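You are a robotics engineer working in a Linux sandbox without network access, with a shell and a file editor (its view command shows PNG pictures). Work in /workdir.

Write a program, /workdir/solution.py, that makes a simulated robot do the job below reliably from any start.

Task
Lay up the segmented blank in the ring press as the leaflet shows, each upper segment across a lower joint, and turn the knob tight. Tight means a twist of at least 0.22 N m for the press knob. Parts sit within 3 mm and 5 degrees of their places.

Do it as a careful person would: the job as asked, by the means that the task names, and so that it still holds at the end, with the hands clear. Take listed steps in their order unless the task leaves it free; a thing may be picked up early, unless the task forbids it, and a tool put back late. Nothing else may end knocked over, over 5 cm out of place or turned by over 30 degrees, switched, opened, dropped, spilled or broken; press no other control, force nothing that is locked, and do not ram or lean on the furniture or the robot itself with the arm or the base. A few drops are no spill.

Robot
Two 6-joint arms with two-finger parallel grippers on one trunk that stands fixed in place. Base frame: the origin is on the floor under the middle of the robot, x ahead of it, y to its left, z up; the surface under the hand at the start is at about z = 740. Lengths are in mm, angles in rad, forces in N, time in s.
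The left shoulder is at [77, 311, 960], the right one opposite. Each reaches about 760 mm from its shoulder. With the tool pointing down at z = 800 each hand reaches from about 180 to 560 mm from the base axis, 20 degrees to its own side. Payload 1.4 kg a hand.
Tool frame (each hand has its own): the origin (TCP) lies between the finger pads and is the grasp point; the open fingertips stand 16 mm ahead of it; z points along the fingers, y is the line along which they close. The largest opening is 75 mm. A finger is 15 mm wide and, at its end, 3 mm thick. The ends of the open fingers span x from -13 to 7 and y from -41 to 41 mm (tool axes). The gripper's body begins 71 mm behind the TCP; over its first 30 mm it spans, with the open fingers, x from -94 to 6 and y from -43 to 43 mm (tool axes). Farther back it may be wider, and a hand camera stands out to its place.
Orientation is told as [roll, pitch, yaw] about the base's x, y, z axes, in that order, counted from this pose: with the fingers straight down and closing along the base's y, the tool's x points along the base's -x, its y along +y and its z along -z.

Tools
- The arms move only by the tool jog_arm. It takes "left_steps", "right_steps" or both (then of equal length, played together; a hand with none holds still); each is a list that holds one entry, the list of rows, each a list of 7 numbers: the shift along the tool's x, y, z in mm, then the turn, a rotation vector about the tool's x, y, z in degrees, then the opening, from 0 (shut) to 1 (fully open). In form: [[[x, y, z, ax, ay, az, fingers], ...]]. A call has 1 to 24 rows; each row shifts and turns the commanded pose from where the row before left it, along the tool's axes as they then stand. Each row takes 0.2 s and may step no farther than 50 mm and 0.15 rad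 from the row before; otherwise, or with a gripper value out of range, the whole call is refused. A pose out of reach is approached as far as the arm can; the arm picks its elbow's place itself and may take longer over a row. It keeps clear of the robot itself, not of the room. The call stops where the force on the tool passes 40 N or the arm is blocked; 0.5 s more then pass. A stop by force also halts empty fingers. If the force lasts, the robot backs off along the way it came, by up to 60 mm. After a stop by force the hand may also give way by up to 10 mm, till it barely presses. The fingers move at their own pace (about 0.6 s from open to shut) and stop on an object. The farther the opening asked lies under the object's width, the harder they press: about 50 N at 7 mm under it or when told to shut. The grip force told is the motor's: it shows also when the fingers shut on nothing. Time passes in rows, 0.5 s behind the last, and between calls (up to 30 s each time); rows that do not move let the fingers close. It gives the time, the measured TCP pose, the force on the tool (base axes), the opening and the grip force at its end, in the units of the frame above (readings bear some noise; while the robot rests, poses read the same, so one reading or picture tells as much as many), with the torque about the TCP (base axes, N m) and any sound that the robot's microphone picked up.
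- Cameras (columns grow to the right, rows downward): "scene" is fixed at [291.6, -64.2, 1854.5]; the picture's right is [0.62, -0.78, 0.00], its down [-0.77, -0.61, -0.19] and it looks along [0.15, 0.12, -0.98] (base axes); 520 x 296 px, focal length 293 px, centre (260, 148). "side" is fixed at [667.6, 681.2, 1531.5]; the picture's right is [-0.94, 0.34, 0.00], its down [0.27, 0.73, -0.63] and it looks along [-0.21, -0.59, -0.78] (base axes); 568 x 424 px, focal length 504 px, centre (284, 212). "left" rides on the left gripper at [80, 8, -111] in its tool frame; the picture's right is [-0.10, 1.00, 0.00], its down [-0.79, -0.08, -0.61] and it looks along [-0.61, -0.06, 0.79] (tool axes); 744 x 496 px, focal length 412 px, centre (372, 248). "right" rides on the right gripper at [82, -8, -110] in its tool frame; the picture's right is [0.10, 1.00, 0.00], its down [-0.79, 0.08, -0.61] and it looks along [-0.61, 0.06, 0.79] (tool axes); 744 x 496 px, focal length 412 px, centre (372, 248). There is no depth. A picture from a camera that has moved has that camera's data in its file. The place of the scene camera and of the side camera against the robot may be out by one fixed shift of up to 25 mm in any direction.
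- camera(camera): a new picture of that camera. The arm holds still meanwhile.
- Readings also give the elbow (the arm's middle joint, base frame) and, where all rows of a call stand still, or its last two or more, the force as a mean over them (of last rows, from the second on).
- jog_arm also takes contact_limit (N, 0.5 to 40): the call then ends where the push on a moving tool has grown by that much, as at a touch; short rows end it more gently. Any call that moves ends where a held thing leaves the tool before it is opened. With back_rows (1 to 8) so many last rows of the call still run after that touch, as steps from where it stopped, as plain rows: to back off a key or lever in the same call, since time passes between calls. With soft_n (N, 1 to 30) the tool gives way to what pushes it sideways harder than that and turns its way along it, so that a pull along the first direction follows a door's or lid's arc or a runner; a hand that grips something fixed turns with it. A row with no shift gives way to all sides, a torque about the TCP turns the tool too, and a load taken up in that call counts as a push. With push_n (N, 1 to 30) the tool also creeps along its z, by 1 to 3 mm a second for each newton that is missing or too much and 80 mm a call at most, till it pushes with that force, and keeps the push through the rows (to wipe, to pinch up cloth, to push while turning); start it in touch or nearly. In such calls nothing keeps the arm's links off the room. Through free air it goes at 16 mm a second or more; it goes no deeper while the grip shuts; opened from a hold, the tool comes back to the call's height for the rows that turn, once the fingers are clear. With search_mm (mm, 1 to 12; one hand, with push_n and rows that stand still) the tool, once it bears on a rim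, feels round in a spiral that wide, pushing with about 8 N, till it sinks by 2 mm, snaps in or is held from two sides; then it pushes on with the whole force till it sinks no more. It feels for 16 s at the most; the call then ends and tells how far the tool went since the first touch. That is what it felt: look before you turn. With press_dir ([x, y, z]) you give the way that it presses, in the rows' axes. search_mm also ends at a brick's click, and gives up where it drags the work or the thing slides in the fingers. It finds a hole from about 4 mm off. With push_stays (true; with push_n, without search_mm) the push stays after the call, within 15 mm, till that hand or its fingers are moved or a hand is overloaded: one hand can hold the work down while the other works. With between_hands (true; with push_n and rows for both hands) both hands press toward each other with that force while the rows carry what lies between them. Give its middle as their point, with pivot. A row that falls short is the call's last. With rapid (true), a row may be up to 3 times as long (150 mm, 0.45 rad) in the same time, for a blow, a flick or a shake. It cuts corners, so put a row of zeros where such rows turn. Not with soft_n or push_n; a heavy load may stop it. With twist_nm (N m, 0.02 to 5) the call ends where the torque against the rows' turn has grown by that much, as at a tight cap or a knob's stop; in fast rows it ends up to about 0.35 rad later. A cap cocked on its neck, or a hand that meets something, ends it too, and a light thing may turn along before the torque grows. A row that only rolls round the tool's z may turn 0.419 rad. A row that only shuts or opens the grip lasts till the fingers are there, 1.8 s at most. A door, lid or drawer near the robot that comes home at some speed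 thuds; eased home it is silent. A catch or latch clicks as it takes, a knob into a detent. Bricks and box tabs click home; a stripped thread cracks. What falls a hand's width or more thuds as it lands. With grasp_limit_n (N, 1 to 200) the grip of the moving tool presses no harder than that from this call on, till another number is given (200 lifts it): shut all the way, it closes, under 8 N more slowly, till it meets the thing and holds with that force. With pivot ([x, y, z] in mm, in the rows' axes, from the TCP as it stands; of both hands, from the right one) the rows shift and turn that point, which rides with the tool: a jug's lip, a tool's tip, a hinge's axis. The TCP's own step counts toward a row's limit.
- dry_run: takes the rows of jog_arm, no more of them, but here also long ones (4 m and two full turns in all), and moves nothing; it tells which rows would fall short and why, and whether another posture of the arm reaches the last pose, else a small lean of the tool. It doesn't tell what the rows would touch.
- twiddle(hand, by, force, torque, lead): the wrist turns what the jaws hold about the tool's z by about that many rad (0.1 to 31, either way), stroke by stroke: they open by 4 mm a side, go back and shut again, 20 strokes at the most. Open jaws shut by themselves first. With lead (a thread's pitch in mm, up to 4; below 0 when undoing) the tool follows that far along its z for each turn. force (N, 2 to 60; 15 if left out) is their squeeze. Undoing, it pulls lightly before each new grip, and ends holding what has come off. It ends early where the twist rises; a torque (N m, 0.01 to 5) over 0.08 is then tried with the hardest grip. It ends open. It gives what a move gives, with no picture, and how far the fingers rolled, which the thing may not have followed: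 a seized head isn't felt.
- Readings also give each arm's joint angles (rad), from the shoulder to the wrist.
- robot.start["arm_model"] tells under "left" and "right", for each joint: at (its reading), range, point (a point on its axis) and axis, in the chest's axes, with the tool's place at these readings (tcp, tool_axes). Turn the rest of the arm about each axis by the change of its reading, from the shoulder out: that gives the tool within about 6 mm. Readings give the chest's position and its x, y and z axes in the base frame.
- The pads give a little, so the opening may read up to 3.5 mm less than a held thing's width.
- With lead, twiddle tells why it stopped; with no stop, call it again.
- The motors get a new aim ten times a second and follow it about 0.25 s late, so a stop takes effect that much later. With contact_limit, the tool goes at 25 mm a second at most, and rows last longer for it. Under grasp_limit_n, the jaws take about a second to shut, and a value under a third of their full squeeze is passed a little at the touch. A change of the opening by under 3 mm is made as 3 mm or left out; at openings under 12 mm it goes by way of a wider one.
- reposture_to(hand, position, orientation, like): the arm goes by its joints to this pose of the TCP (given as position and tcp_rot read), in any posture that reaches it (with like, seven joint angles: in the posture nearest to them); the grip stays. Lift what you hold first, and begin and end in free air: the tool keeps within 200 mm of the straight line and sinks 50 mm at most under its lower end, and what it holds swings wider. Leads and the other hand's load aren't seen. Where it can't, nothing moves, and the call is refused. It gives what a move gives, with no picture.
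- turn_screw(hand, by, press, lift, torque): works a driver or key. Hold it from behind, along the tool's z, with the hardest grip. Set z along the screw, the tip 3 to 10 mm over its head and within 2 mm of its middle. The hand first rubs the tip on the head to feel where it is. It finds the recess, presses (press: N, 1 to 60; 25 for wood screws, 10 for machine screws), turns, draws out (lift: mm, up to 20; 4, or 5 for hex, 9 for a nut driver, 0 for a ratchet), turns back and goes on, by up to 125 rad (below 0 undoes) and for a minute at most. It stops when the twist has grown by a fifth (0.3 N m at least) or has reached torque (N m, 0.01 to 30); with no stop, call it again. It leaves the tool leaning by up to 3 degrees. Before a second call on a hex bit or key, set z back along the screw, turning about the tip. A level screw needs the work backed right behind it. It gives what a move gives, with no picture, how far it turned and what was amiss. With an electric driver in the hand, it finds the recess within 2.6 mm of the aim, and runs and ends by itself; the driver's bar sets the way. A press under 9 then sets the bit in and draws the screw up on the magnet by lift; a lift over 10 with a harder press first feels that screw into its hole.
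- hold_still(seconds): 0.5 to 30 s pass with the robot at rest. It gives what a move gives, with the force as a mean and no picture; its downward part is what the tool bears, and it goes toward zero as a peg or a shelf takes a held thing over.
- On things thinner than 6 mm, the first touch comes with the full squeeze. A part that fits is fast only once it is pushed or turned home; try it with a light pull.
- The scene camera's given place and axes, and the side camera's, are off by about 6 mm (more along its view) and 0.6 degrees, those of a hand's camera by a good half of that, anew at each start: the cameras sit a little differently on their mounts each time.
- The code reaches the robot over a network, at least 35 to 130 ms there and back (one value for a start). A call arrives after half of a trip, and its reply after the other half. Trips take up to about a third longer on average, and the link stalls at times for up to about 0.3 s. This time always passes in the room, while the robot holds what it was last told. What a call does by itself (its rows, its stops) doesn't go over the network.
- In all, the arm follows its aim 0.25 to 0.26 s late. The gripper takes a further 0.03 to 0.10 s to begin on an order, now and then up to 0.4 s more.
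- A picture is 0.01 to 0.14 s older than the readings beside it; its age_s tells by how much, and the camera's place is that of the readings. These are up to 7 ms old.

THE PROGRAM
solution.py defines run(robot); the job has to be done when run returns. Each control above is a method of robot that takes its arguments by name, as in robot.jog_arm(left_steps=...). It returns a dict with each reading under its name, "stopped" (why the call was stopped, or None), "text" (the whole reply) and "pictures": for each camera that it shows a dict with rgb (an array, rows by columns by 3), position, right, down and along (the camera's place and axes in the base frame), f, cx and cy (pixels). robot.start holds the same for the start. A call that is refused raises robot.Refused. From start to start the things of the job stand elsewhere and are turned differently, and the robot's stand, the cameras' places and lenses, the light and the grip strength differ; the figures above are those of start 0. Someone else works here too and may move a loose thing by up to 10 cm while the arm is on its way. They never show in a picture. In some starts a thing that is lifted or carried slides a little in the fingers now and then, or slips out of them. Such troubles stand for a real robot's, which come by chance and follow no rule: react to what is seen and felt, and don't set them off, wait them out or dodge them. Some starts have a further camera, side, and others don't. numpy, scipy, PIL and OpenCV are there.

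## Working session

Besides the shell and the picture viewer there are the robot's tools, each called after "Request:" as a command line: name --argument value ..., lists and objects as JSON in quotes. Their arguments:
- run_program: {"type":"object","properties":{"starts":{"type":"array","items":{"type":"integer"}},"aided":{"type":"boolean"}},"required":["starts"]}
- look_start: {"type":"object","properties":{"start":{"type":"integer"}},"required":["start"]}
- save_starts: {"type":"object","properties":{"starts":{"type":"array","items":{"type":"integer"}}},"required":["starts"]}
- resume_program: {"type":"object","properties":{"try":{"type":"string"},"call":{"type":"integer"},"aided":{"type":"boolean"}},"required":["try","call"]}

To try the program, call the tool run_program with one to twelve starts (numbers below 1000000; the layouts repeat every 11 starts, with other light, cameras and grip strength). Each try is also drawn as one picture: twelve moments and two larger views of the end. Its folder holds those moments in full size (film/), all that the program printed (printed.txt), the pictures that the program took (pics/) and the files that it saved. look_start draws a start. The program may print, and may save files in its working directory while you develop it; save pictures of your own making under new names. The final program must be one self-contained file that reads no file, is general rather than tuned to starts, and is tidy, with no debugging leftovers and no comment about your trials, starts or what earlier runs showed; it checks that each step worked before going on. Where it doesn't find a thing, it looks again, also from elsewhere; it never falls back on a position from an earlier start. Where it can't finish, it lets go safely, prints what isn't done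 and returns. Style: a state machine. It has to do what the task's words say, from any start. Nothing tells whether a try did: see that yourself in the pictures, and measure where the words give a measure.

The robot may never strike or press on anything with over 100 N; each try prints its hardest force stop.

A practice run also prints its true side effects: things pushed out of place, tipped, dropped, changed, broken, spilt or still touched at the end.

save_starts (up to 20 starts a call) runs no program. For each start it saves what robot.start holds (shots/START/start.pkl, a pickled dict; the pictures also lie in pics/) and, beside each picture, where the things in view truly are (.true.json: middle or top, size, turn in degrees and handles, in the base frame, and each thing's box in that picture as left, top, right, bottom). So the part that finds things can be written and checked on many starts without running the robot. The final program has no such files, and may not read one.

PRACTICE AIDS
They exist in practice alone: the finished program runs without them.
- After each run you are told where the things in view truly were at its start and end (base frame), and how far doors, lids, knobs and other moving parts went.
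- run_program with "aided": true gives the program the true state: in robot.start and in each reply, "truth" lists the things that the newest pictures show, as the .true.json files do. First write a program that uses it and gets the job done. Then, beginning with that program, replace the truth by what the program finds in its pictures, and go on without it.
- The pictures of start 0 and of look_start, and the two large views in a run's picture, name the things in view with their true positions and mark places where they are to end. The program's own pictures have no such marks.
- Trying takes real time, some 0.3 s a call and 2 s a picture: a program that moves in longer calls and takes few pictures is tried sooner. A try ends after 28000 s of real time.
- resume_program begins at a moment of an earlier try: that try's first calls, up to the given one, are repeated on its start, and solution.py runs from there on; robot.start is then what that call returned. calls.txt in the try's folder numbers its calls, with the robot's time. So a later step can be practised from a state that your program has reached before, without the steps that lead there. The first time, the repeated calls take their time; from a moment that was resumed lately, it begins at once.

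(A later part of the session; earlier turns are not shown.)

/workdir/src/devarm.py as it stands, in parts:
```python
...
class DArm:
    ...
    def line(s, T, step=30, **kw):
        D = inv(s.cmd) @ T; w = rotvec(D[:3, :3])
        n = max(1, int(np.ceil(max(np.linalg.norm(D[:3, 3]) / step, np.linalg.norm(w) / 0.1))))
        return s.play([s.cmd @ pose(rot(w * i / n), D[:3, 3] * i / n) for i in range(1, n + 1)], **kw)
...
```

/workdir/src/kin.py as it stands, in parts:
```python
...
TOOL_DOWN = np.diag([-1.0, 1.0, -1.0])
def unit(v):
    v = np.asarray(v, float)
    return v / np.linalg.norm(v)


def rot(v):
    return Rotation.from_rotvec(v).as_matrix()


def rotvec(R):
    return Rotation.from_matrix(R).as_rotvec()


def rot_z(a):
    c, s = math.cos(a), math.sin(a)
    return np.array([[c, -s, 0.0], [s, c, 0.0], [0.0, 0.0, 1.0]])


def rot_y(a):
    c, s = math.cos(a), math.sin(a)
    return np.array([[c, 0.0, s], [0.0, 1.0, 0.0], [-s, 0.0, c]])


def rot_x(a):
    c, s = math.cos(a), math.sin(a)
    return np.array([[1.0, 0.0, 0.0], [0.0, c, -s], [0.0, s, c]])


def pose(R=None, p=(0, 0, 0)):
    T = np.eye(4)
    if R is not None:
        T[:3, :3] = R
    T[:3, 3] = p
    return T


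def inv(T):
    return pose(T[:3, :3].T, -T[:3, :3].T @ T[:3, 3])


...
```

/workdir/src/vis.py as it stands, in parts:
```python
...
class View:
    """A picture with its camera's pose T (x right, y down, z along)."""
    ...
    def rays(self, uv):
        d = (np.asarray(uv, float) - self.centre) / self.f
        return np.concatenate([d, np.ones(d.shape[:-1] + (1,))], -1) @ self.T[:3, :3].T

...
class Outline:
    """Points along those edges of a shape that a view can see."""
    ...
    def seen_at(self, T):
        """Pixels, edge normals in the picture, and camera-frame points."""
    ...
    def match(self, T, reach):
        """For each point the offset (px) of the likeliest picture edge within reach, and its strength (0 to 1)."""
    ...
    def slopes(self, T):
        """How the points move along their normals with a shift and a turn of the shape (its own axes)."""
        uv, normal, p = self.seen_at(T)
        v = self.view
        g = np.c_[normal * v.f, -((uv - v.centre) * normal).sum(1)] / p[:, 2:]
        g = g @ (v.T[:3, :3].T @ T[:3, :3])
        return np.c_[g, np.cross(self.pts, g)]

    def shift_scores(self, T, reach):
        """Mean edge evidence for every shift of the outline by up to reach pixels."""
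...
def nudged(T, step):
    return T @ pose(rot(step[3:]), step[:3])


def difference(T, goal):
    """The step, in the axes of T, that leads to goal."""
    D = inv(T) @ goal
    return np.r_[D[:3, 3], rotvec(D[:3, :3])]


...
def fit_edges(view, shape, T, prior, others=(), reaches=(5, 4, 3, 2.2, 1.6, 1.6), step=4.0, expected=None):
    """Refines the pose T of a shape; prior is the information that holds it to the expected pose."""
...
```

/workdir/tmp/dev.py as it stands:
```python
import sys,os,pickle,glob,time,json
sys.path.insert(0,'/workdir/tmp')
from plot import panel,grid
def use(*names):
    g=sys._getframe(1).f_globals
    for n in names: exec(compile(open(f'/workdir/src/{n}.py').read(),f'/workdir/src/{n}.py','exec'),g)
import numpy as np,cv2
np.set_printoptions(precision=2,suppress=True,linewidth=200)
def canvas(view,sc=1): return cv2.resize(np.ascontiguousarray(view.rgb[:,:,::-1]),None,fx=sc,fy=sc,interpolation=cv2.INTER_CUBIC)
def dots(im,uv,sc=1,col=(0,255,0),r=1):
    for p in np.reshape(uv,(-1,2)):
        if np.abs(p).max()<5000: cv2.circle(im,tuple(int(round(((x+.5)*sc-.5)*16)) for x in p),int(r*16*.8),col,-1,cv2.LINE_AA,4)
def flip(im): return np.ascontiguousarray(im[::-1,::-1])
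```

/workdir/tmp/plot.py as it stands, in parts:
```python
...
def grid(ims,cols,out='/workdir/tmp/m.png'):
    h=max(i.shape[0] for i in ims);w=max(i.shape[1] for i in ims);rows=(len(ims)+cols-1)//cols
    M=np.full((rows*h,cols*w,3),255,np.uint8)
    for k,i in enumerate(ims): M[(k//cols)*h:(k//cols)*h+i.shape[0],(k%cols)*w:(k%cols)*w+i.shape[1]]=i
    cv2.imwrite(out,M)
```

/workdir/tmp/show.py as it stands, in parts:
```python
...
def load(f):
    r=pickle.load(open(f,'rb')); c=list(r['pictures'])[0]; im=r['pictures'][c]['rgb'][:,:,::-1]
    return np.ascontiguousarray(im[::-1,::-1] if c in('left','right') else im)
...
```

```bash
cd /workdir && ls start0/pics shots/0 shots/0/pics runs/009_start0 runs/009_start0/pics runs/003_start0 && cat shots/0/pics/*scene*.true.json | head -c 2500
```

```text
runs/003_start0:
a.pkl
b.pkl
c.pkl
calls.txt
d.pkl
d2.pkl
e.pkl
f.pkl
film
film.png
g.pkl
h.pkl
i.pkl
j.pkl
k.pkl
pics
printed.txt
solution.py

runs/009_start0:
calls.txt
film
film.png
log.pkl
pics
printed.txt
solution.py

runs/009_start0/pics:
000_left.json
000_left.png
000_right.json
000_right.png
000_scene.json
000_scene.png
000_side.json
000_side.png
005_right.json
005_right.png
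007_right.json
007_right.png
010_right.json
010_right.png
013_right.json
013_right.png
018_right.json
018_right.png
020_right.json
020_right.png
022_right.json
022_right.png
025_right.json
025_right.png
030_left.json
030_left.png
032_left.json
032_left.png
035_left.json
035_left.png
042_left.json
042_left.png
047_left.json
047_left.png
055_left.json
055_left.png
059_left.json
059_left.png

shots/0:
pics
start.pkl

shots/0/pics:
000_left.json
000_left.png
000_left.true.json
000_right.json
000_right.png
000_right.true.json
000_scene.json
000_scene.png
000_scene.true.json
000_side.json
000_side.png
000_side.true.json

start0/pics:
000_left.json
000_left.png
000_right.json
000_right.png
000_scene.json
000_scene.png
000_side.json
000_side.png
{"time_s": 0.0, "things": [{"name": "ring press", "centre": [570.0, 0.0, 796.0], "size": [176.0, 176.0, 94.0], "yaw": -90.0, "tilt": 0, "foot_top_z": [749.0, 843.0], "box": [267, 108, 316, 154]}, {"name": "walnut segment", "centre": [418.0, -29.0, 760.0], "size": [54.0, 28.0, 22.0], "yaw": -120.0, "tilt": 0, "foot_top_z": [749.0, 771.0], "box": [267, 159, 277, 172]}, {"name": "walnut segment", "centre": [384.0, 94.0, 754.0], "size": [54.0, 28.0, 22.0], "yaw": 68.0, "tilt": 90, "foot_top_z": [740.0, 768.0], "box": [236, 147, 247, 162]}, {"name": "walnut segment", "centre": [387.0, 320.0, 755.0], "size": [54.0, 28.0, 22.0], "yaw": -19.0, "tilt": 11, "foot_top_z": [738.0, 771.0], "box": [188, 109, 202, 122]}, {"name": "walnut segment", "centre": [430.0, 248.0, 760.0], "size": [54.0, 28.0, 22.0], "yaw": 124.0, "tilt": 0, "foot_top_z": [749.0, 771.0], "box": [210, 115, 224, 124]}, {"name": "walnut segment", "centre": [525.0, -155.0, 760.0], "size": [54.0, 28.0, 22.0], "yaw": -90.0, "tilt": 0, "foot_top_z": [749.0, 771.0], "box": [311, 158, 325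, 171]}, {"name": "walnut segment", "centre": [403.0, -148.0, 756.0], "size": [54.0, 28.0, 22.0], "yaw": -67.0, "tilt": 19, "foot_top_z": [738.0, 775.0]}, {"name": "walnut segment", "centre": [361.0, -276.0, 751.0], "size": [54.0, 28.0, 22.0], "yaw": -70.0, "tilt": 0, "foot_top_z": [740.0, 762.0], "box": [309, 215, 325, 227]}, {"name": "walnut segment", "centre": [298.0, -349.0, 751.0], "size": [54.0, 28.0, 22.0], "yaw": 155.0, "tilt": 0, "foot_top_z": [740.0, 762.0], "box": [315, 243, 331, 256]}, {"name": "maple segment", "centre": [716.0, 44.0, 760.0], "size": [54.0, 28.0, 22.0], "yaw": -98.0, "tilt": 0, "foot_top_z": [749.0, 771.0], "box": [300, 88, 313, 102]}, {"name": "maple segment", "centre": [695.0, 149.0, 760.0], "size": [54.0, 28.0, 22.0], "yaw": -34.0, "tilt": 0, "foot_top_z": [749.0, 771.0], "box": [273, 78, 286, 89]}, {"name": "maple segment", "centre": [525.0, 395.0, 760.0], "size": [54.0, 28.0, 22.0], "yaw": -92.0, "tilt": 0, "foot_top_z": [749.0, 771.0], "box": [199, 71, 213, 84]}, {"name": "maple segment", "centre": [631.0, 367.0, 760.0], "size": [54.0, 28.0, 22.0], "yaw": 140.0, "tilt": 0, "foot_top_z": [749.0, 771.0], "box": [221, 58, 235, 69]}, {"name": "padauk segment", "centre": [569.0, 141.0, 760.0], "size": [54.0, 28.0, 22.0], "yaw": -138.0, "tilt": 0, "foot_top_z": [749.0, 771.0], "box": [258, 101, 266, 116]}, {"name": "padauk segment", "centre": [706.0, -80.0, 760.0], "size": [54.0, 28.0, 22.0], "
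```

View /workdir/start0/pics/000_side.png

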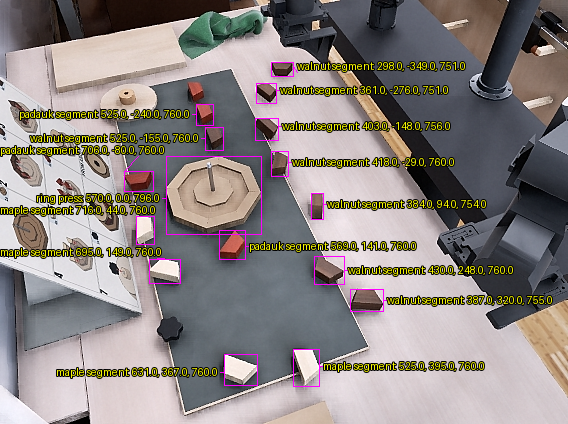

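```bash
cd /workdir && cat tmp/plot.py && cat > tmp/v1.py <<'E'
import sys;sys.path.insert(0,'/workdir/tmp')
from dev import *
use('kin','vis')
L=pickle.load(open('/workdir/runs/009_start0/log.pkl','rb'))
ims=[flip(canvas(View(l['pic']))) for l in L[4:11]]
grid(ims[:4]+ims[4:6],2)
E
python3 tmp/v1.py
```

```text
import cv2,numpy as np
COL=[(200,0,0),(0,0,220),(0,150,0),(180,0,180),(0,150,200),(100,100,0),(0,0,0),(120,120,120)]
def panel(series,title='',w=500,h=360,line=True):
    im=np.full((h,w,3),255,np.uint8)
    X=np.concatenate([np.asarray(s[0],float) for s in series]);Y=np.concatenate([np.asarray(s[1],float) for s in series])
    x0,x1,y0,y1=X.min(),X.max()+1e-9,Y.min(),Y.max()+1e-9
    f=lambda x,y:(int(45+(x-x0)/(x1-x0)*(w-55)),int(h-22-(y-y0)/(y1-y0)*(h-42)))
    def ticks(a,b):
        st=10**np.floor(np.log10((b-a)/2));st*=[1,2,5,10][int(np.searchsorted([8,16,40],(b-a)/st))]
        return np.arange(np.ceil(a/st)*st,b,st)
    for t in ticks(x0,x1): cv2.line(im,f(t,y0),f(t,y1),(225,)*3);cv2.putText(im,'%g'%round(t,4),(f(t,y0)[0]-10,h-6),0,.38,(0,0,0))
    for t in ticks(y0,y1): cv2.line(im,f(x0,t),f(x1,t),(225,)*3);cv2.putText(im,'%g'%round(t,4),(2,f(x0,t)[1]+4),0,.38,(0,0,0))
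    for k,s in enumerate(series):
        p=[f(a,b) for a,b in zip(s[0],s[1])]
        for a in p: cv2.circle(im,a,2,COL[k%8],-1)
        if line:
            for a,b in zip(p,p[1:]): cv2.line(im,a,b,COL[k%8],1,cv2.LINE_AA)
    cv2.putText(im,title,(50,13),0,.45,(0,0,0))
    return im
def grid(ims,cols,out='/workdir/tmp/m.png'):
    h=max(i.shape[0] for i in ims);w=max(i.shape[1] for i in ims);rows=(len(ims)+cols-1)//cols
    M=np.full((rows*h,cols*w,3),255,np.uint8)
    for k,i in enumerate(ims): M[(k//cols)*h:(k//cols)*h+i.shape[0],(k%cols)*w:(k%cols)*w+i.shape[1]]=i
    cv2.imwrite(out,M)
```

View /workdir/tmp/m.png

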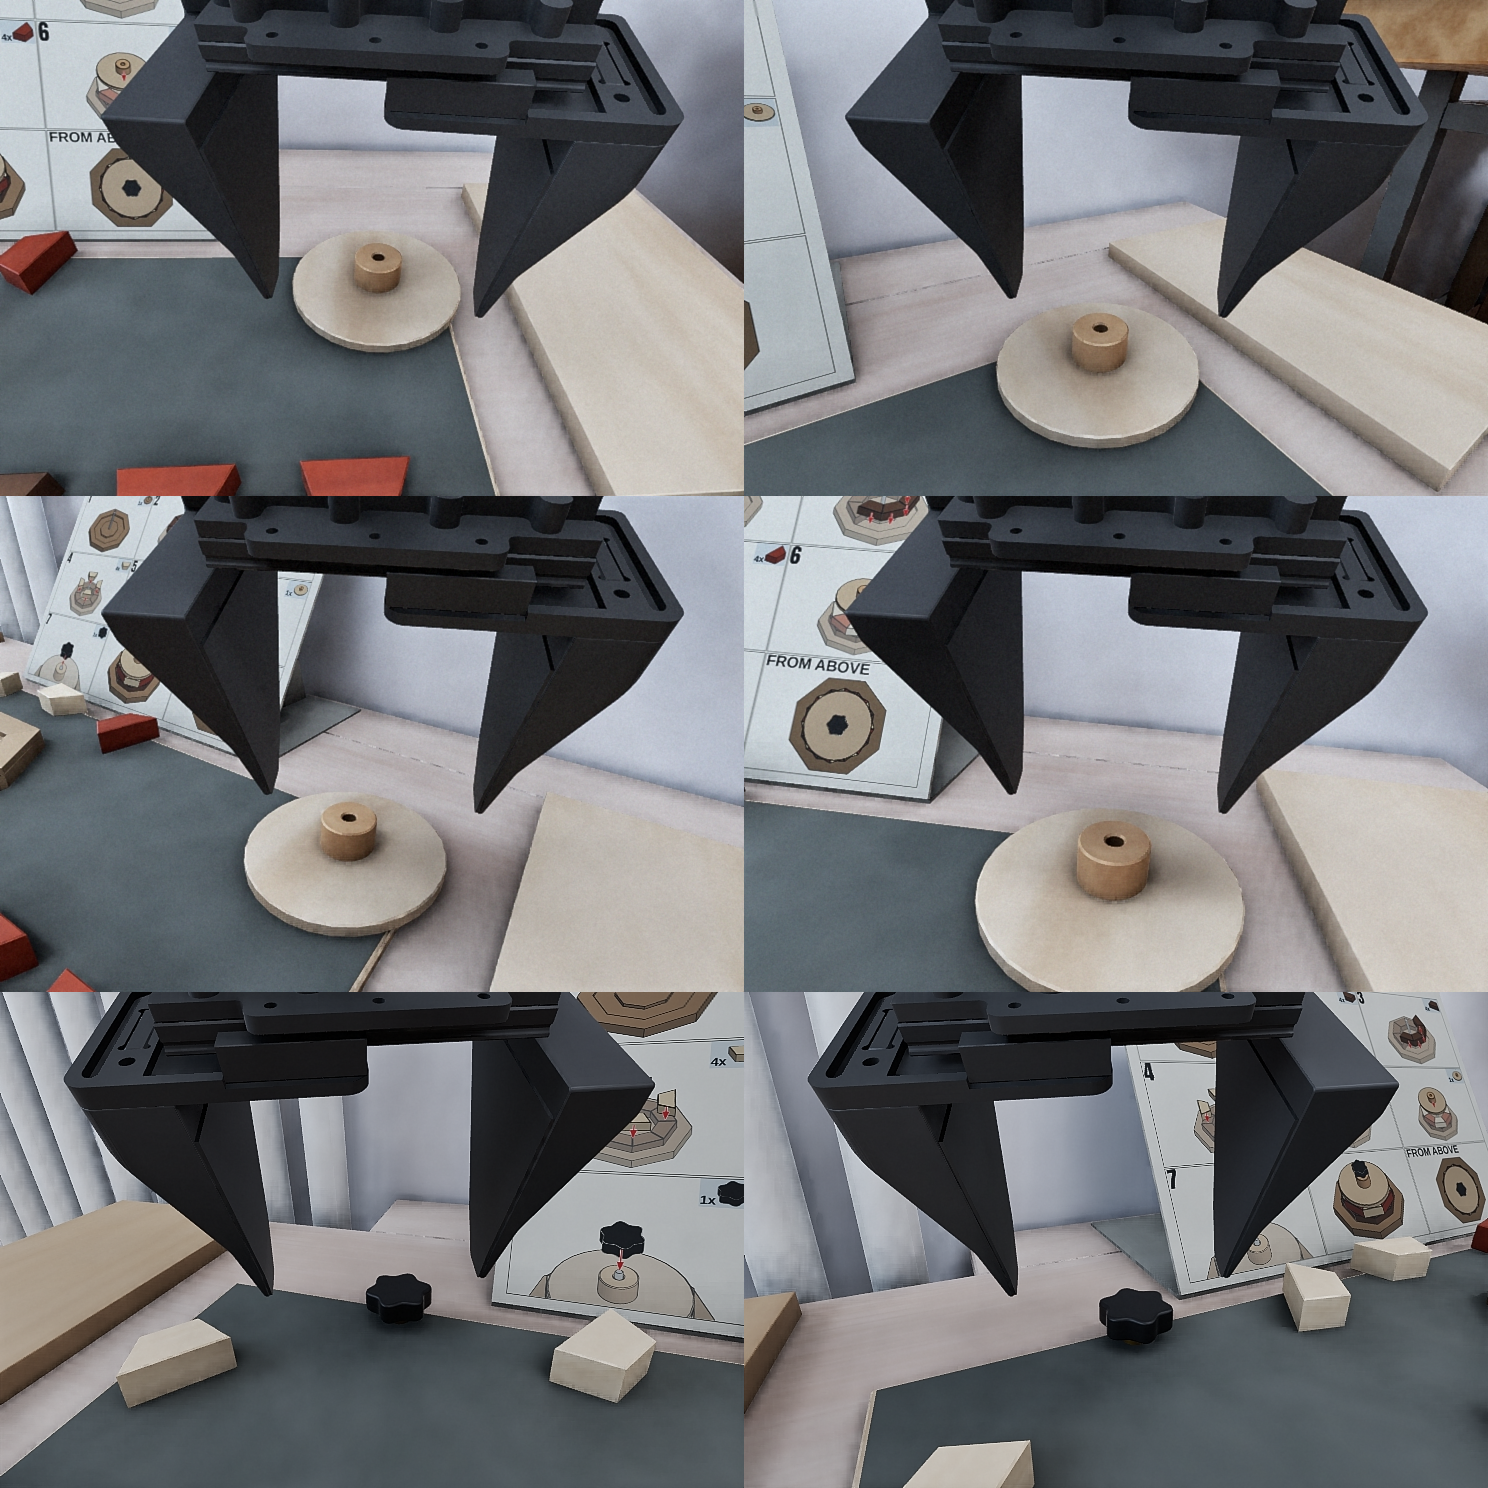

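```bash
cd /workdir && cat > tmp/v2.py <<'E'
import sys;sys.path.insert(0,'/workdir/tmp')
from dev import *
use('kin','vis')
ims=[]
for s in (0,3):
    S=pickle.load(open(f'/workdir/shots/{s}/start.pkl','rb'))
    for h in ('left','right'):
        v=View(S['pictures'][h]);e=S[h+'_tcp_rot'];T=pose(rot_z(e[2])@rot_y(e[1])@rot_x(e[0])@TOOL_DOWN,S[h+'_position'])
        M=inv(T)@v.T;print(s,h,v.f,v.size,M[:3,3],M[:3,:3].T.ravel(),S[h+'_grip_width'])
        im=canvas(v);im=(255*(im/255.)**.6).astype(np.uint8)
        ims.append(flip(im))
grid(ims,2)
for s in range(20):
    S=pickle.load(open(f'/workdir/shots/{s}/start.pkl','rb'))
    print(s,[(k,round(p['f']),p['rgb'].shape[:2]) for k,p in S['pictures'].items()])
print([k for k in S])
E
python3 tmp/v2.py
```

```text
0 left 411.6 [744 496] [  80.08    7.41 -109.79] [-0.1   1.    0.   -0.79 -0.08 -0.61 -0.61 -0.06  0.79] 75.0
0 right 411.6 [744 496] [  81.29   -7.73 -108.85] [ 0.1   1.    0.   -0.79  0.08 -0.61 -0.61  0.06  0.79] 75.0
3 left 411.6 [744 496] [  80.97    8.39 -110.09] [-0.1   1.    0.   -0.79 -0.08 -0.61 -0.61 -0.06  0.79] 75.1
3 right 411.6 [744 496] [  80.93   -7.77 -110.29] [ 0.1   1.    0.   -0.79  0.08 -0.61 -0.61  0.06  0.79] 75.1
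0 [('scene', 293, (296, 520)), ('right', 412, (496, 744)), ('left', 412, (496, 744)), ('side', 504, (424, 568))]
1 [('scene', 407, (296, 520)), ('right', 412, (496, 744)), ('left', 412, (496, 744)), ('side', 582, (424, 568))]
2 [('scene', 325, (296, 520)), ('right', 412, (496, 744)), ('left', 412, (496, 744)), ('side', 582, (424, 568))]
3 [('scene', 285, (296, 520)), ('right', 412, (496, 744)), ('left', 412, (496, 744)), ('side', 392, (424, 568))]
4 [('scene', 379, (296, 520)), ('right', 412, (496, 744)), ('left', 412, (496, 744)), ('side', 477, (424, 568))]
5 [('scene', 407, (296, 520)), ('right', 412, (496, 744)), ('left', 412, (496, 744)), ('side', 499, (424, 568))]
6 [('scene', 328, (296, 520)), ('right', 412, (496, 744)), ('left', 412, (496, 744)), ('side', 432, (424, 568))]
7 [('scene', 407, (296, 520)), ('right', 412, (496, 744)), ('left', 412, (496, 744)), ('side', 372, (424, 568))]
8 [('scene', 289, (296, 520)), ('right', 412, (496, 744)), ('left', 412, (496, 744)), ('side', 492, (424, 568))]
9 [('scene', 407, (296, 520)), ('right', 412, (496, 744)), ('left', 412, (496, 744)), ('side', 489, (424, 568))]
10 [('scene', 310, (296, 520)), ('right', 412, (496, 744)), ('left', 412, (496, 744)), ('side', 582, (424, 568))]
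11 [('scene', 338, (296, 520)), ('right', 412, (496, 744)), ('left', 412, (496, 744)), ('side', 582, (424, 568))]
12 [('scene', 384, (296, 520)), ('right', 412, (496, 744)), ('left', 412, (496, 744)), ('side', 510, (424, 568))]
13 [('scene', 318, (296, 520)), ('right', 412, (496, 744)), ('left', 412, (496, 744)), ('side', 494, (424, 568))]
14 [('scene', 407, (296, 520)), ('right', 412, (496, 744)), ('left', 412, (496, 744)), ('side', 491, (424, 568))]
15 [('scene', 302, (296, 520)), ('right', 412, (496, 744)), ('left', 412, (496, 744)), ('side', 582, (424, 568))]
16 [('scene', 347, (296, 520)), ('right', 412, (496, 744)), ('left', 412, (496, 744)), ('side', 582, (424, 568))]
17 [('scene', 262, (296, 520)), ('right', 412, (496, 744)), ('left', 412, (496, 744)), ('side', 452, (424, 568))]
18 [('scene', 351, (296, 520)), ('right', 412, (496, 744)), ('left', 412, (496, 744)), ('side', 408, (424, 568))]
19 [('scene', 392, (296, 520)), ('right', 412, (496, 744)), ('left', 412, (496, 744)), ('side', 427, (424, 568))]
['stopped', 'text', 'time', 'left_position', 'left_tcp_rot', 'left_wrist_force', 'left_moment', 'left_grip_width', 'left_finger_force', 'left_joint angles', 'left_elbow', 'right_position', 'right_tcp_rot', 'right_wrist_force', 'right_moment', 'right_grip_width', 'right_finger_force', 'right_joint angles', 'right_elbow', 'chest position', 'chest axes', 'pictures', 'arm_model']
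```

View /workdir/tmp/m.png

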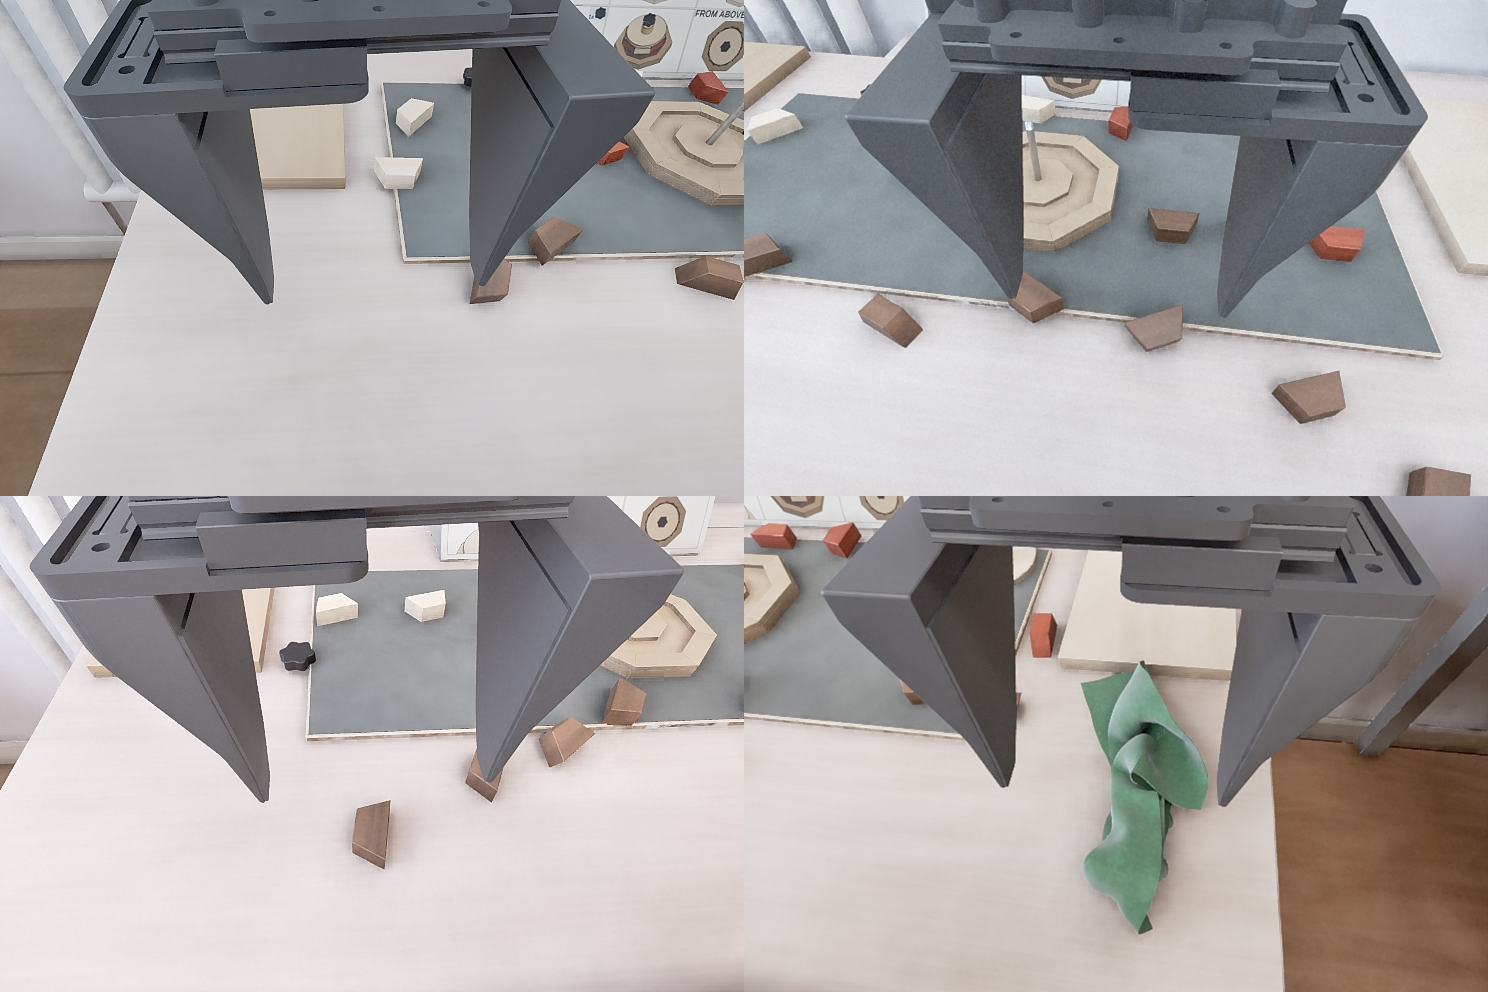

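```bash
cd /workdir && cat > tmp/v3.py <<'E'
import sys;sys.path.insert(0,'/workdir/tmp')
from dev import *
use('kin','vis')
L=[l for l in pickle.load(open(f'/workdir/runs/008_start0/cal.pkl','rb'))]
print([(l['hand'][0],l['tag'],round(l['w'],1)) for l in L])
for l in L[:2]+L[-2:]:
    v=View(l['pic']);M=inv(l['T'])@v.T;print(l['hand'],np.round(M[:3,3],2),np.round(np.degrees(rotvec(M[:3,:3])),3), l['pic'].keys())
S=pickle.load(open(f'/workdir/shots/3/start.pkl','rb'))
v=View(S['pictures']['right'])
im=canvas(v,2);im=(255*(im/255.)**.5).astype(np.uint8)
for x in range(0,744,50): cv2.line(im,(2*x,0),(2*x,992),(0,255,255),1);cv2.putText(im,str(x),(2*x+2,375),0,.5,(0,0,255))
for y in range(0,496,50): cv2.line(im,(0,2*y),(1488,2*y),(0,255,255),1);cv2.putText(im,str(y),(2,2*y-2),0,.5,(0,0,255))
cv2.imwrite('tmp/m.png',im[350:])
E
python3 tmp/v3.py
```

```text
[('l', 'survey', 0.0), ('l', 'survey', 0.0), ('l', 'view', 0.0), ('l', 'view', 0.0), ('l', 'view', 0.0), ('l', 'view', 0.0), ('l', 'view', 0.0), ('l', 'view', 0.0), ('l', 'view', 0.0), ('l', 'view', 0.0), ('l', 'view', 0.0), ('l', 'view', 0.0), ('l', 'view', 0.0), ('l', 'base', 0.0), ('l', 'lash', 0.0), ('l', 'lash', 0.0), ('l', 'lash', 0.0), ('l', 'lash', 0.0), ('l', 'finger', 0.0), ('l', 'finger', 25.1), ('l', 'finger', 49.0), ('l', 'finger', 75.0), ('r', 'survey', 0.0), ('r', 'survey', 0.0), ('r', 'view', 0.0), ('r', 'view', 0.0), ('r', 'view', 0.0), ('r', 'view', 0.0), ('r', 'view', 0.0), ('r', 'view', 0.0), ('r', 'view', 0.0), ('r', 'view', 0.0), ('r', 'view', 0.0), ('r', 'view', 0.0), ('r', 'view', 0.0), ('r', 'finger', 0.0), ('r', 'finger', 25.1), ('r', 'finger', 49.0), ('r', 'finger', 75.0)]
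left [  80.65    5.79 -110.32] [-28.64 -30.96  91.19] dict_keys(['position', 'right', 'down', 'along', 'f', 'cx', 'cy', 'age_s', 'rgb'])
left [  79.76    6.21 -110.07] [-28.79 -31.19  91.53] dict_keys(['position', 'right', 'down', 'along', 'f', 'cx', 'cy', 'age_s', 'rgb'])
right [  81.79   -8.14 -108.9 ] [-30.61 -27.71  81.03] dict_keys(['position', 'right', 'down', 'along', 'f', 'cx', 'cy', 'age_s', 'rgb'])
right [  81.87   -8.21 -108.84] [-30.67 -27.66  81.01] dict_keys(['position', 'right', 'down', 'along', 'f', 'cx', 'cy', 'age_s', 'rgb'])
```

View /workdir/tmp/m.png

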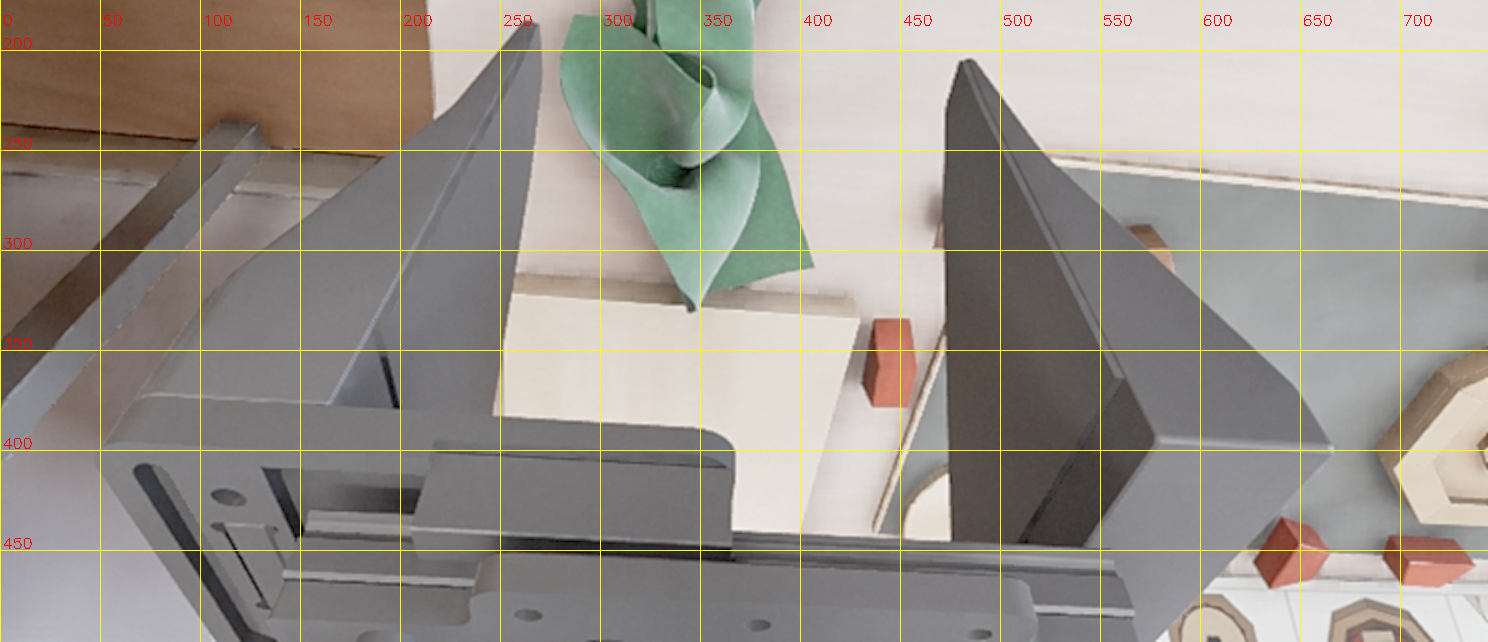

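```bash
cd /workdir && cat > tmp/v4.py <<'E'
import sys;sys.path.insert(0,'/workdir/tmp')
from dev import *
use('kin','vis')
for s in (0,2,5):
  L=pickle.load(open(f'/workdir/runs/008_start{s}/cal.pkl','rb'))
  for h in ('left','right'):
    M=np.array([np.r_[(m:=inv(l['T'])@View(l['pic']).T)[:3,3],np.degrees(rotvec(m[:3,:3]))] for l in L if l['hand']==h])
    print(s,h,np.median(M,0),M.std(0))
    if s==0 and h=='left': print(M)
for h in ('left','right'):
  out=[]
  for s in range(20):
    S=pickle.load(open(f'/workdir/shots/{s}/start.pkl','rb'))
    v=View(S['pictures'][h]);e=S[h+'_tcp_rot'];T=pose(rot_z(e[2])@rot_y(e[1])@rot_x(e[0])@TOOL_DOWN,S[h+'_position'])
    m=inv(T)@v.T;out.append(np.r_[m[:3,3],np.degrees(rotvec(m[:3,:3]))])
  out=np.array(out);print(h,out.mean(0),out.std(0),out[[0,2,5]])
E
python3 tmp/v4.py
```

```text
0 left [  80.32    7.32 -109.78  -28.54  -31.42   91.68] [1.31 1.31 1.41 0.55 0.67 0.45]
[[  80.65    5.79 -110.32  -28.64  -30.96   91.19]
 [  79.76    6.21 -110.07  -28.79  -31.19   91.54]
 [  77.3     5.06 -106.79  -29.53  -32.5    90.88]
 [  83.19    9.02 -113.5   -27.22  -29.96   92.13]
 [  78.69   10.15 -108.98  -28.51  -32.49   92.6 ]
 [  81.05    7.13 -109.53  -29.4   -30.84   91.29]
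 [  79.56    8.38 -109.74  -28.    -32.03   92.18]
 [  80.45    8.65 -110.02  -27.95  -31.65   92.18]
 [  77.8     6.39 -106.57  -29.4   -32.26   90.92]
 [  79.78    9.6  -109.35  -28.08  -32.33   92.43]
 [  80.65    6.5  -110.2   -29.17  -30.35   91.37]
 [  80.66    6.15 -110.46  -28.25  -31.09   91.22]
 [  79.14    9.24 -108.78  -28.83  -31.79   92.36]
 [  82.88    6.59 -112.46  -27.6   -30.27   91.68]
 [  80.      8.28 -109.44  -28.56  -31.25   91.87]
 [  80.11    5.99 -109.15  -28.21  -31.64   91.52]
 [  80.18    7.7  -109.86  -28.55  -31.42   91.74]
 [  79.52    7.57 -109.25  -28.69  -31.49   91.68]
 [  80.82    7.23 -109.7   -28.52  -31.35   91.69]
 [  80.72    7.15 -109.82  -28.55  -31.36   91.68]
 [  80.88    7.51 -109.87  -28.47  -31.43   91.69]
 [  80.88    7.41 -109.86  -28.46  -31.42   91.7 ]]
0 right [  81.54   -7.87 -108.84  -30.62  -27.96   81.03] [1.17 1.45 1.12 0.5  0.45 0.51]
2 left [  80.13    8.31 -109.93  -28.34  -31.45   91.78] [1.01 1.78 1.07 0.37 0.83 0.58]
2 right [  80.46   -6.91 -109.86  -30.31  -27.91   81.49] [0.9  1.99 1.01 0.83 0.57 0.61]
5 left [  81.27    7.38 -110.28  -28.47  -31.28   91.75] [0.56 0.65 0.66 0.25 0.43 0.28]
5 right [  81.32   -7.25 -110.52  -30.48  -27.6    81.38] [0.79 1.09 0.81 0.41 0.33 0.38]
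left [  80.47    7.81 -110.08  -28.45  -31.38   91.77] [0.53 0.49 0.19 0.07 0.1  0.06] [[  80.08    7.41 -109.79  -28.42  -31.49   91.69]
 [  79.64    8.06 -110.14  -28.22  -31.37   91.83]
 [  81.15    8.33 -109.85  -28.44  -31.28   91.83]]
right [  80.42   -8.   -110.31  -30.59  -27.73   81.12] [0.6  0.41 0.37 0.08 0.07 0.08] [[  81.29   -7.73 -108.85  -30.58  -27.84   81.08]
 [  80.13   -7.27 -110.58  -30.41  -27.76   81.2 ]
 [  81.07   -8.21 -110.32  -30.74  -27.62   81.07]]
```

```bash
cd /workdir && cat > tmp/f1.py <<'E'
import sys;sys.path.insert(0,'/workdir/tmp')
from dev import *
use('kin','vis')
MOUNT={'left':pose(rot(np.radians([-28.45,-31.38,91.77])),[80.5,7.9,-110.2]),'right':pose(rot(np.radians([-30.59,-27.73,81.12])),[80.5,-7.9,-110.2])}
S=pickle.load(open(f'/workdir/shots/3/start.pkl','rb'))
v=View(S['pictures']['right'],MOUNT['right'])
def hit(uv,ax,val):
    d=v.rays(np.array(uv,float));return v.eye+d*(val-v.eye[ax])/d[ax]
print('inner');
for a,b in (((480.5,206),(269.5,188)),((472.5,231),(270.5,213))):
    # symmetric pair: triangulate with mirrored ray
    d1=v.rays(np.array(a,float));d2=v.rays(np.array(b,float))*[1,-1,1];e1=v.eye;e2=v.eye*[1,-1,1]
    print(hit(a,1,37.5),hit(b,1,-37.5))
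for a in ((475,440),):print(hit(a,1,37.5))
print(hit((247.5,378),1,-37.5))
print('outer')
for a,b in (((487,205),(261,186)),((523,253),(222,232)),((645,366),(118,311)),((667,399),(72,372))): print(hit(a,0,6),hit(b,0,6))
print('front inner',hit((560,363),0,6),hit((189,332),0,6),hit((560,363),1,37.5),hit((189,332),1,-37.5))
E
python3 tmp/f1.py
```

```text
inner
[ 7.92 37.5  12.43] [  2.82 -37.5   21.19]
[-3.12 37.5  12.81] [ -7.43 -37.5   20.3 ]
[-44.64  37.5  -44.01]
[-41.28 -37.5  -28.41]
outer
[ 6.   41.33 16.76] [  6.   -39.4   16.68]
[  6.    46.55 -10.44] [  6.   -44.81 -11.64]
[  6.    63.86 -50.9 ] [  6.   -58.92 -44.59]
[  6.    64.18 -59.45] [  6.   -59.94 -61.06]
front inner [  6.    43.01 -51.55] [  6.   -41.39 -49.34] [ 14.06  37.5  -57.9 ] [ 14.65 -37.5  -56.41]
```

```bash
cd /workdir && cat > tmp/f2.py <<'E'
import sys;sys.path.insert(0,'/workdir/tmp')
from dev import *
use('kin','vis')
MOUNT={'left':pose(rot(np.radians([-28.45,-31.38,91.77])),[80.5,7.9,-110.2]),'right':pose(rot(np.radians([-30.59,-27.73,81.12])),[80.5,-7.9,-110.2])}
# vertices x, y beyond pad, z
V=np.array([[5.5,0,16.5],[-5,0,16],[-43,0,-36],[6,2.8,16.5],[6,8.2,-11],[6,24,-48]],float)
E=[(0,1),(1,2),(3,4),(4,5),(0,3)]
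class FShape:
    def __init__(s,V,w):
        ed=[]
        for sg in (1,-1):
            P=V.copy();P[:,1]=sg*(w/2+P[:,1])
            for k,(a,b) in enumerate(E):
                if w<45 and k<2: continue
                d=P[b]-P[a];u=unit(d)
                ed.append([P[a]+u*min(1,.2*np.linalg.norm(d)),P[b]-u*min(2.5,.2*np.linalg.norm(d))])
        s.edges=np.array(ed);s.solids=[]
    def outline(s,eye): return s.edges
data=[]
for s in range(20):
    S=pickle.load(open(f'/workdir/shots/{s}/start.pkl','rb'))
    for h in MOUNT: data.append(dict(h=h,views=[(View(S['pictures'][h],MOUNT[h]),S[h+'_grip_width'])],T=np.eye(4)))
for s in (0,2,5):
    L=pickle.load(open(f'/workdir/runs/008_start{s}/cal.pkl','rb'))
    for h in MOUNT: data.append(dict(h=h,views=[(View(l['pic'],MOUNT[h]),l['w']) for l in L if l['hand']==h and l['tag']=='finger'][::-1],T=np.eye(4)))
def prior(d):
    # error about the camera
    M=MOUNT[d['h']];A=np.eye(6);c=M[:3,3];A[:3,3:]=-np.array([[0,-c[2],c[1]],[c[2],0,-c[0]],[-c[1],c[0],0]])
    return A.T@np.diag(1/np.r_[[3.]*3,[np.radians(.3)]*3]**2)@A
for d in data:
    v,w=d['views'][0];sh=FShape(V,w);best=[];O=Outline(v,sh,np.eye(4))
    M=MOUNT[d['h']]
    for dz in (-8,-4,0,4,8):
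        T=pose(None,M[:3,2]*dz);Sx=O.shift_scores(T,24);a,b=np.unravel_index(Sx.argmax(),Sx.shape)
        best.append((Sx.max(),pose(None,M[:3,:3]@[(b-24)*125/v.f,(a-24)*125/v.f,dz])))
    best.sort(key=lambda b:-b[0])
    F=max([fit_edges(v,sh,b[1],prior(d),reaches=(8,6,5,4,3,3),expected=np.eye(4)) for b in best[:3]],key=lambda f:f.quality);d['T']=F.T;d['q']=F.quality;v._maps=None
print(np.array([d['q'] for d in data]))
n=V.size
for it,reach in enumerate((6,5,4,4,3,3,2,2,2,2)):
    H=np.zeros((n,n));g=np.zeros(n);keep=[]
    for d in data:
        P=prior(d);A=P.copy();b=P@difference(d['T'],np.eye(4));B=np.zeros((6,n));q=[]
        for v,w in d['views']:
            sh=FShape(V,w);O=Outline(v,sh,d['T']);off,st=O.match(d['T'],reach);J=O.slopes(d['T']);Ed=sh.edges
            t=np.linalg.norm(O.pts-Ed[O.line,0],axis=1)/np.linalg.norm(Ed[O.line,1]-Ed[O.line,0],axis=1)
            Jd=np.stack([(((D:=(FShape(V+.01*np.eye(n)[k].reshape(V.shape),w).edges-Ed)/.01)[O.line,0]*(1-t[:,None])+D[O.line,1]*t[:,None])*J[:,:3]).sum(1) for k in range(n)],1)
            wt=st/(1+(off/(.5*reach))**2)**2
            A+=J.T@(J*wt[:,None]);b+=J.T@(wt*off);B+=J.T@(Jd*wt[:,None]);H+=Jd.T@(Jd*wt[:,None]);g+=Jd.T@(wt*off);q.append((st*np.exp(-.5*(off/.7)**2)).mean())
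        Ai=np.linalg.inv(A);H-=B.T@Ai@B;g-=B.T@Ai@b;keep.append((Ai,b,B));d['q']=np.mean(q)
    dV=np.linalg.solve(H+np.eye(n)*1.0,g);V=V+dV.reshape(V.shape)
    for d,(Ai,b,B) in zip(data,keep): d['T']=nudged(d['T'],Ai@(b-B@dV))
    print(it,np.mean([d['q'] for d in data]))
print(V);print(np.array([d['q'] for d in data]))
e=np.array([difference(MOUNT[d['h']],inv(d['T'])@MOUNT[d['h']]) for d in data]);e[:,3:]*=57.3;print(e.mean(0),e.std(0),np.abs(e).max(0))
ims=[]
for d,k in ((data[7],0),(data[41],2),(data[41],3),(data[0],0)):
    v,w=d['views'][k];im=canvas(v,2);im=(255*(im/255.)**.5).astype(np.uint8);dots(im,Outline(v,FShape(V,w),d['T']).seen_at(d['T'])[0],2);ims.append(im[350:850])
grid(ims[:3],1)
E
python3 tmp/f2.py
```

```text
Traceback (most recent call last):
  File "/workdir/tmp/f2.py", line 31, in <module>
    v,w=d['views'][0];sh=FShape(V,w);best=[];O=Outline(v,sh,np.eye(4))
        ~~~~~~~~~~^^^
IndexError: list index out of range
```

View /workdir/tmp/m.png

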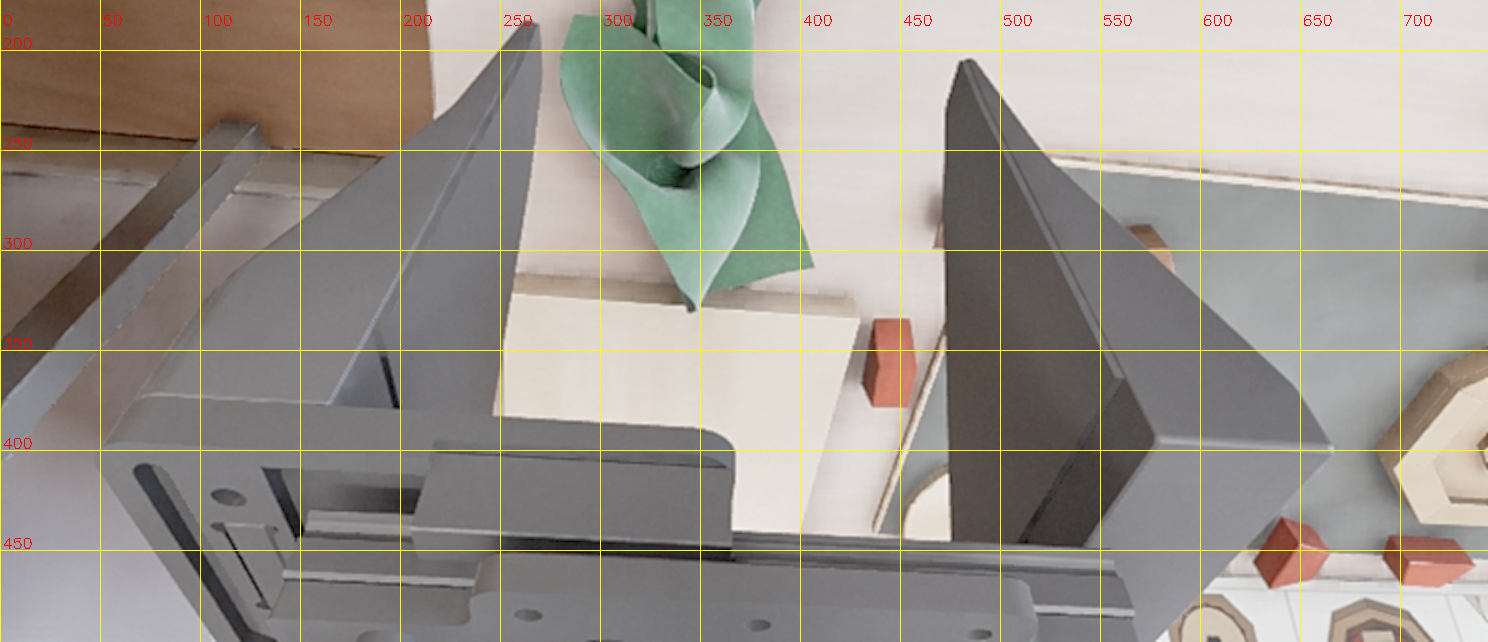

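```bash
cd /workdir && sed -i 's/^for s in (0,2,5):/for s in (0,):/' tmp/f2.py && python3 tmp/f2.py
```

```text
[0.8  0.8  0.79 0.77 0.76 0.76 0.81 0.75 0.78 0.77 0.76 0.78 0.81 0.75 0.79 0.81 0.78 0.79 0.76 0.75 0.8  0.77 0.76 0.79 0.82 0.78 0.76 0.72 0.79 0.71 0.73 0.73 0.78 0.78 0.79 0.76 0.76 0.76 0.73
 0.74 0.82 0.83]
0 0.7559860098958082
1 0.8521135784275631
2 0.8640270487095485
3 0.8654489895772338
4 0.8663992082105109
5 0.8673389120905991
6 0.8684867215488927
7 0.870524192582917
8 0.8728541612305142
9 0.8750321137627027
[[  6.15   0.37  17.52]
 [ -6.54  -0.4   14.95]
 [-48.37   2.08 -31.78]
 [  6.19   2.9   15.45]
 [  6.54   7.32 -10.87]
 [  6.85  22.79 -48.54]]
[0.91 0.88 0.92 0.88 0.87 0.86 0.93 0.83 0.88 0.91 0.89 0.88 0.92 0.89 0.89 0.9  0.88 0.9  0.86 0.85 0.92 0.85 0.87 0.89 0.92 0.89 0.87 0.83 0.89 0.81 0.85 0.82 0.87 0.89 0.9  0.89 0.91 0.87 0.84
 0.87 0.78 0.76]
[ 0.58 -0.04 -0.2  -0.   -0.03 -0.07] [1.88 2.08 3.71 0.19 0.13 0.15] [4.77 5.17 8.88 0.37 0.33 0.57]
```

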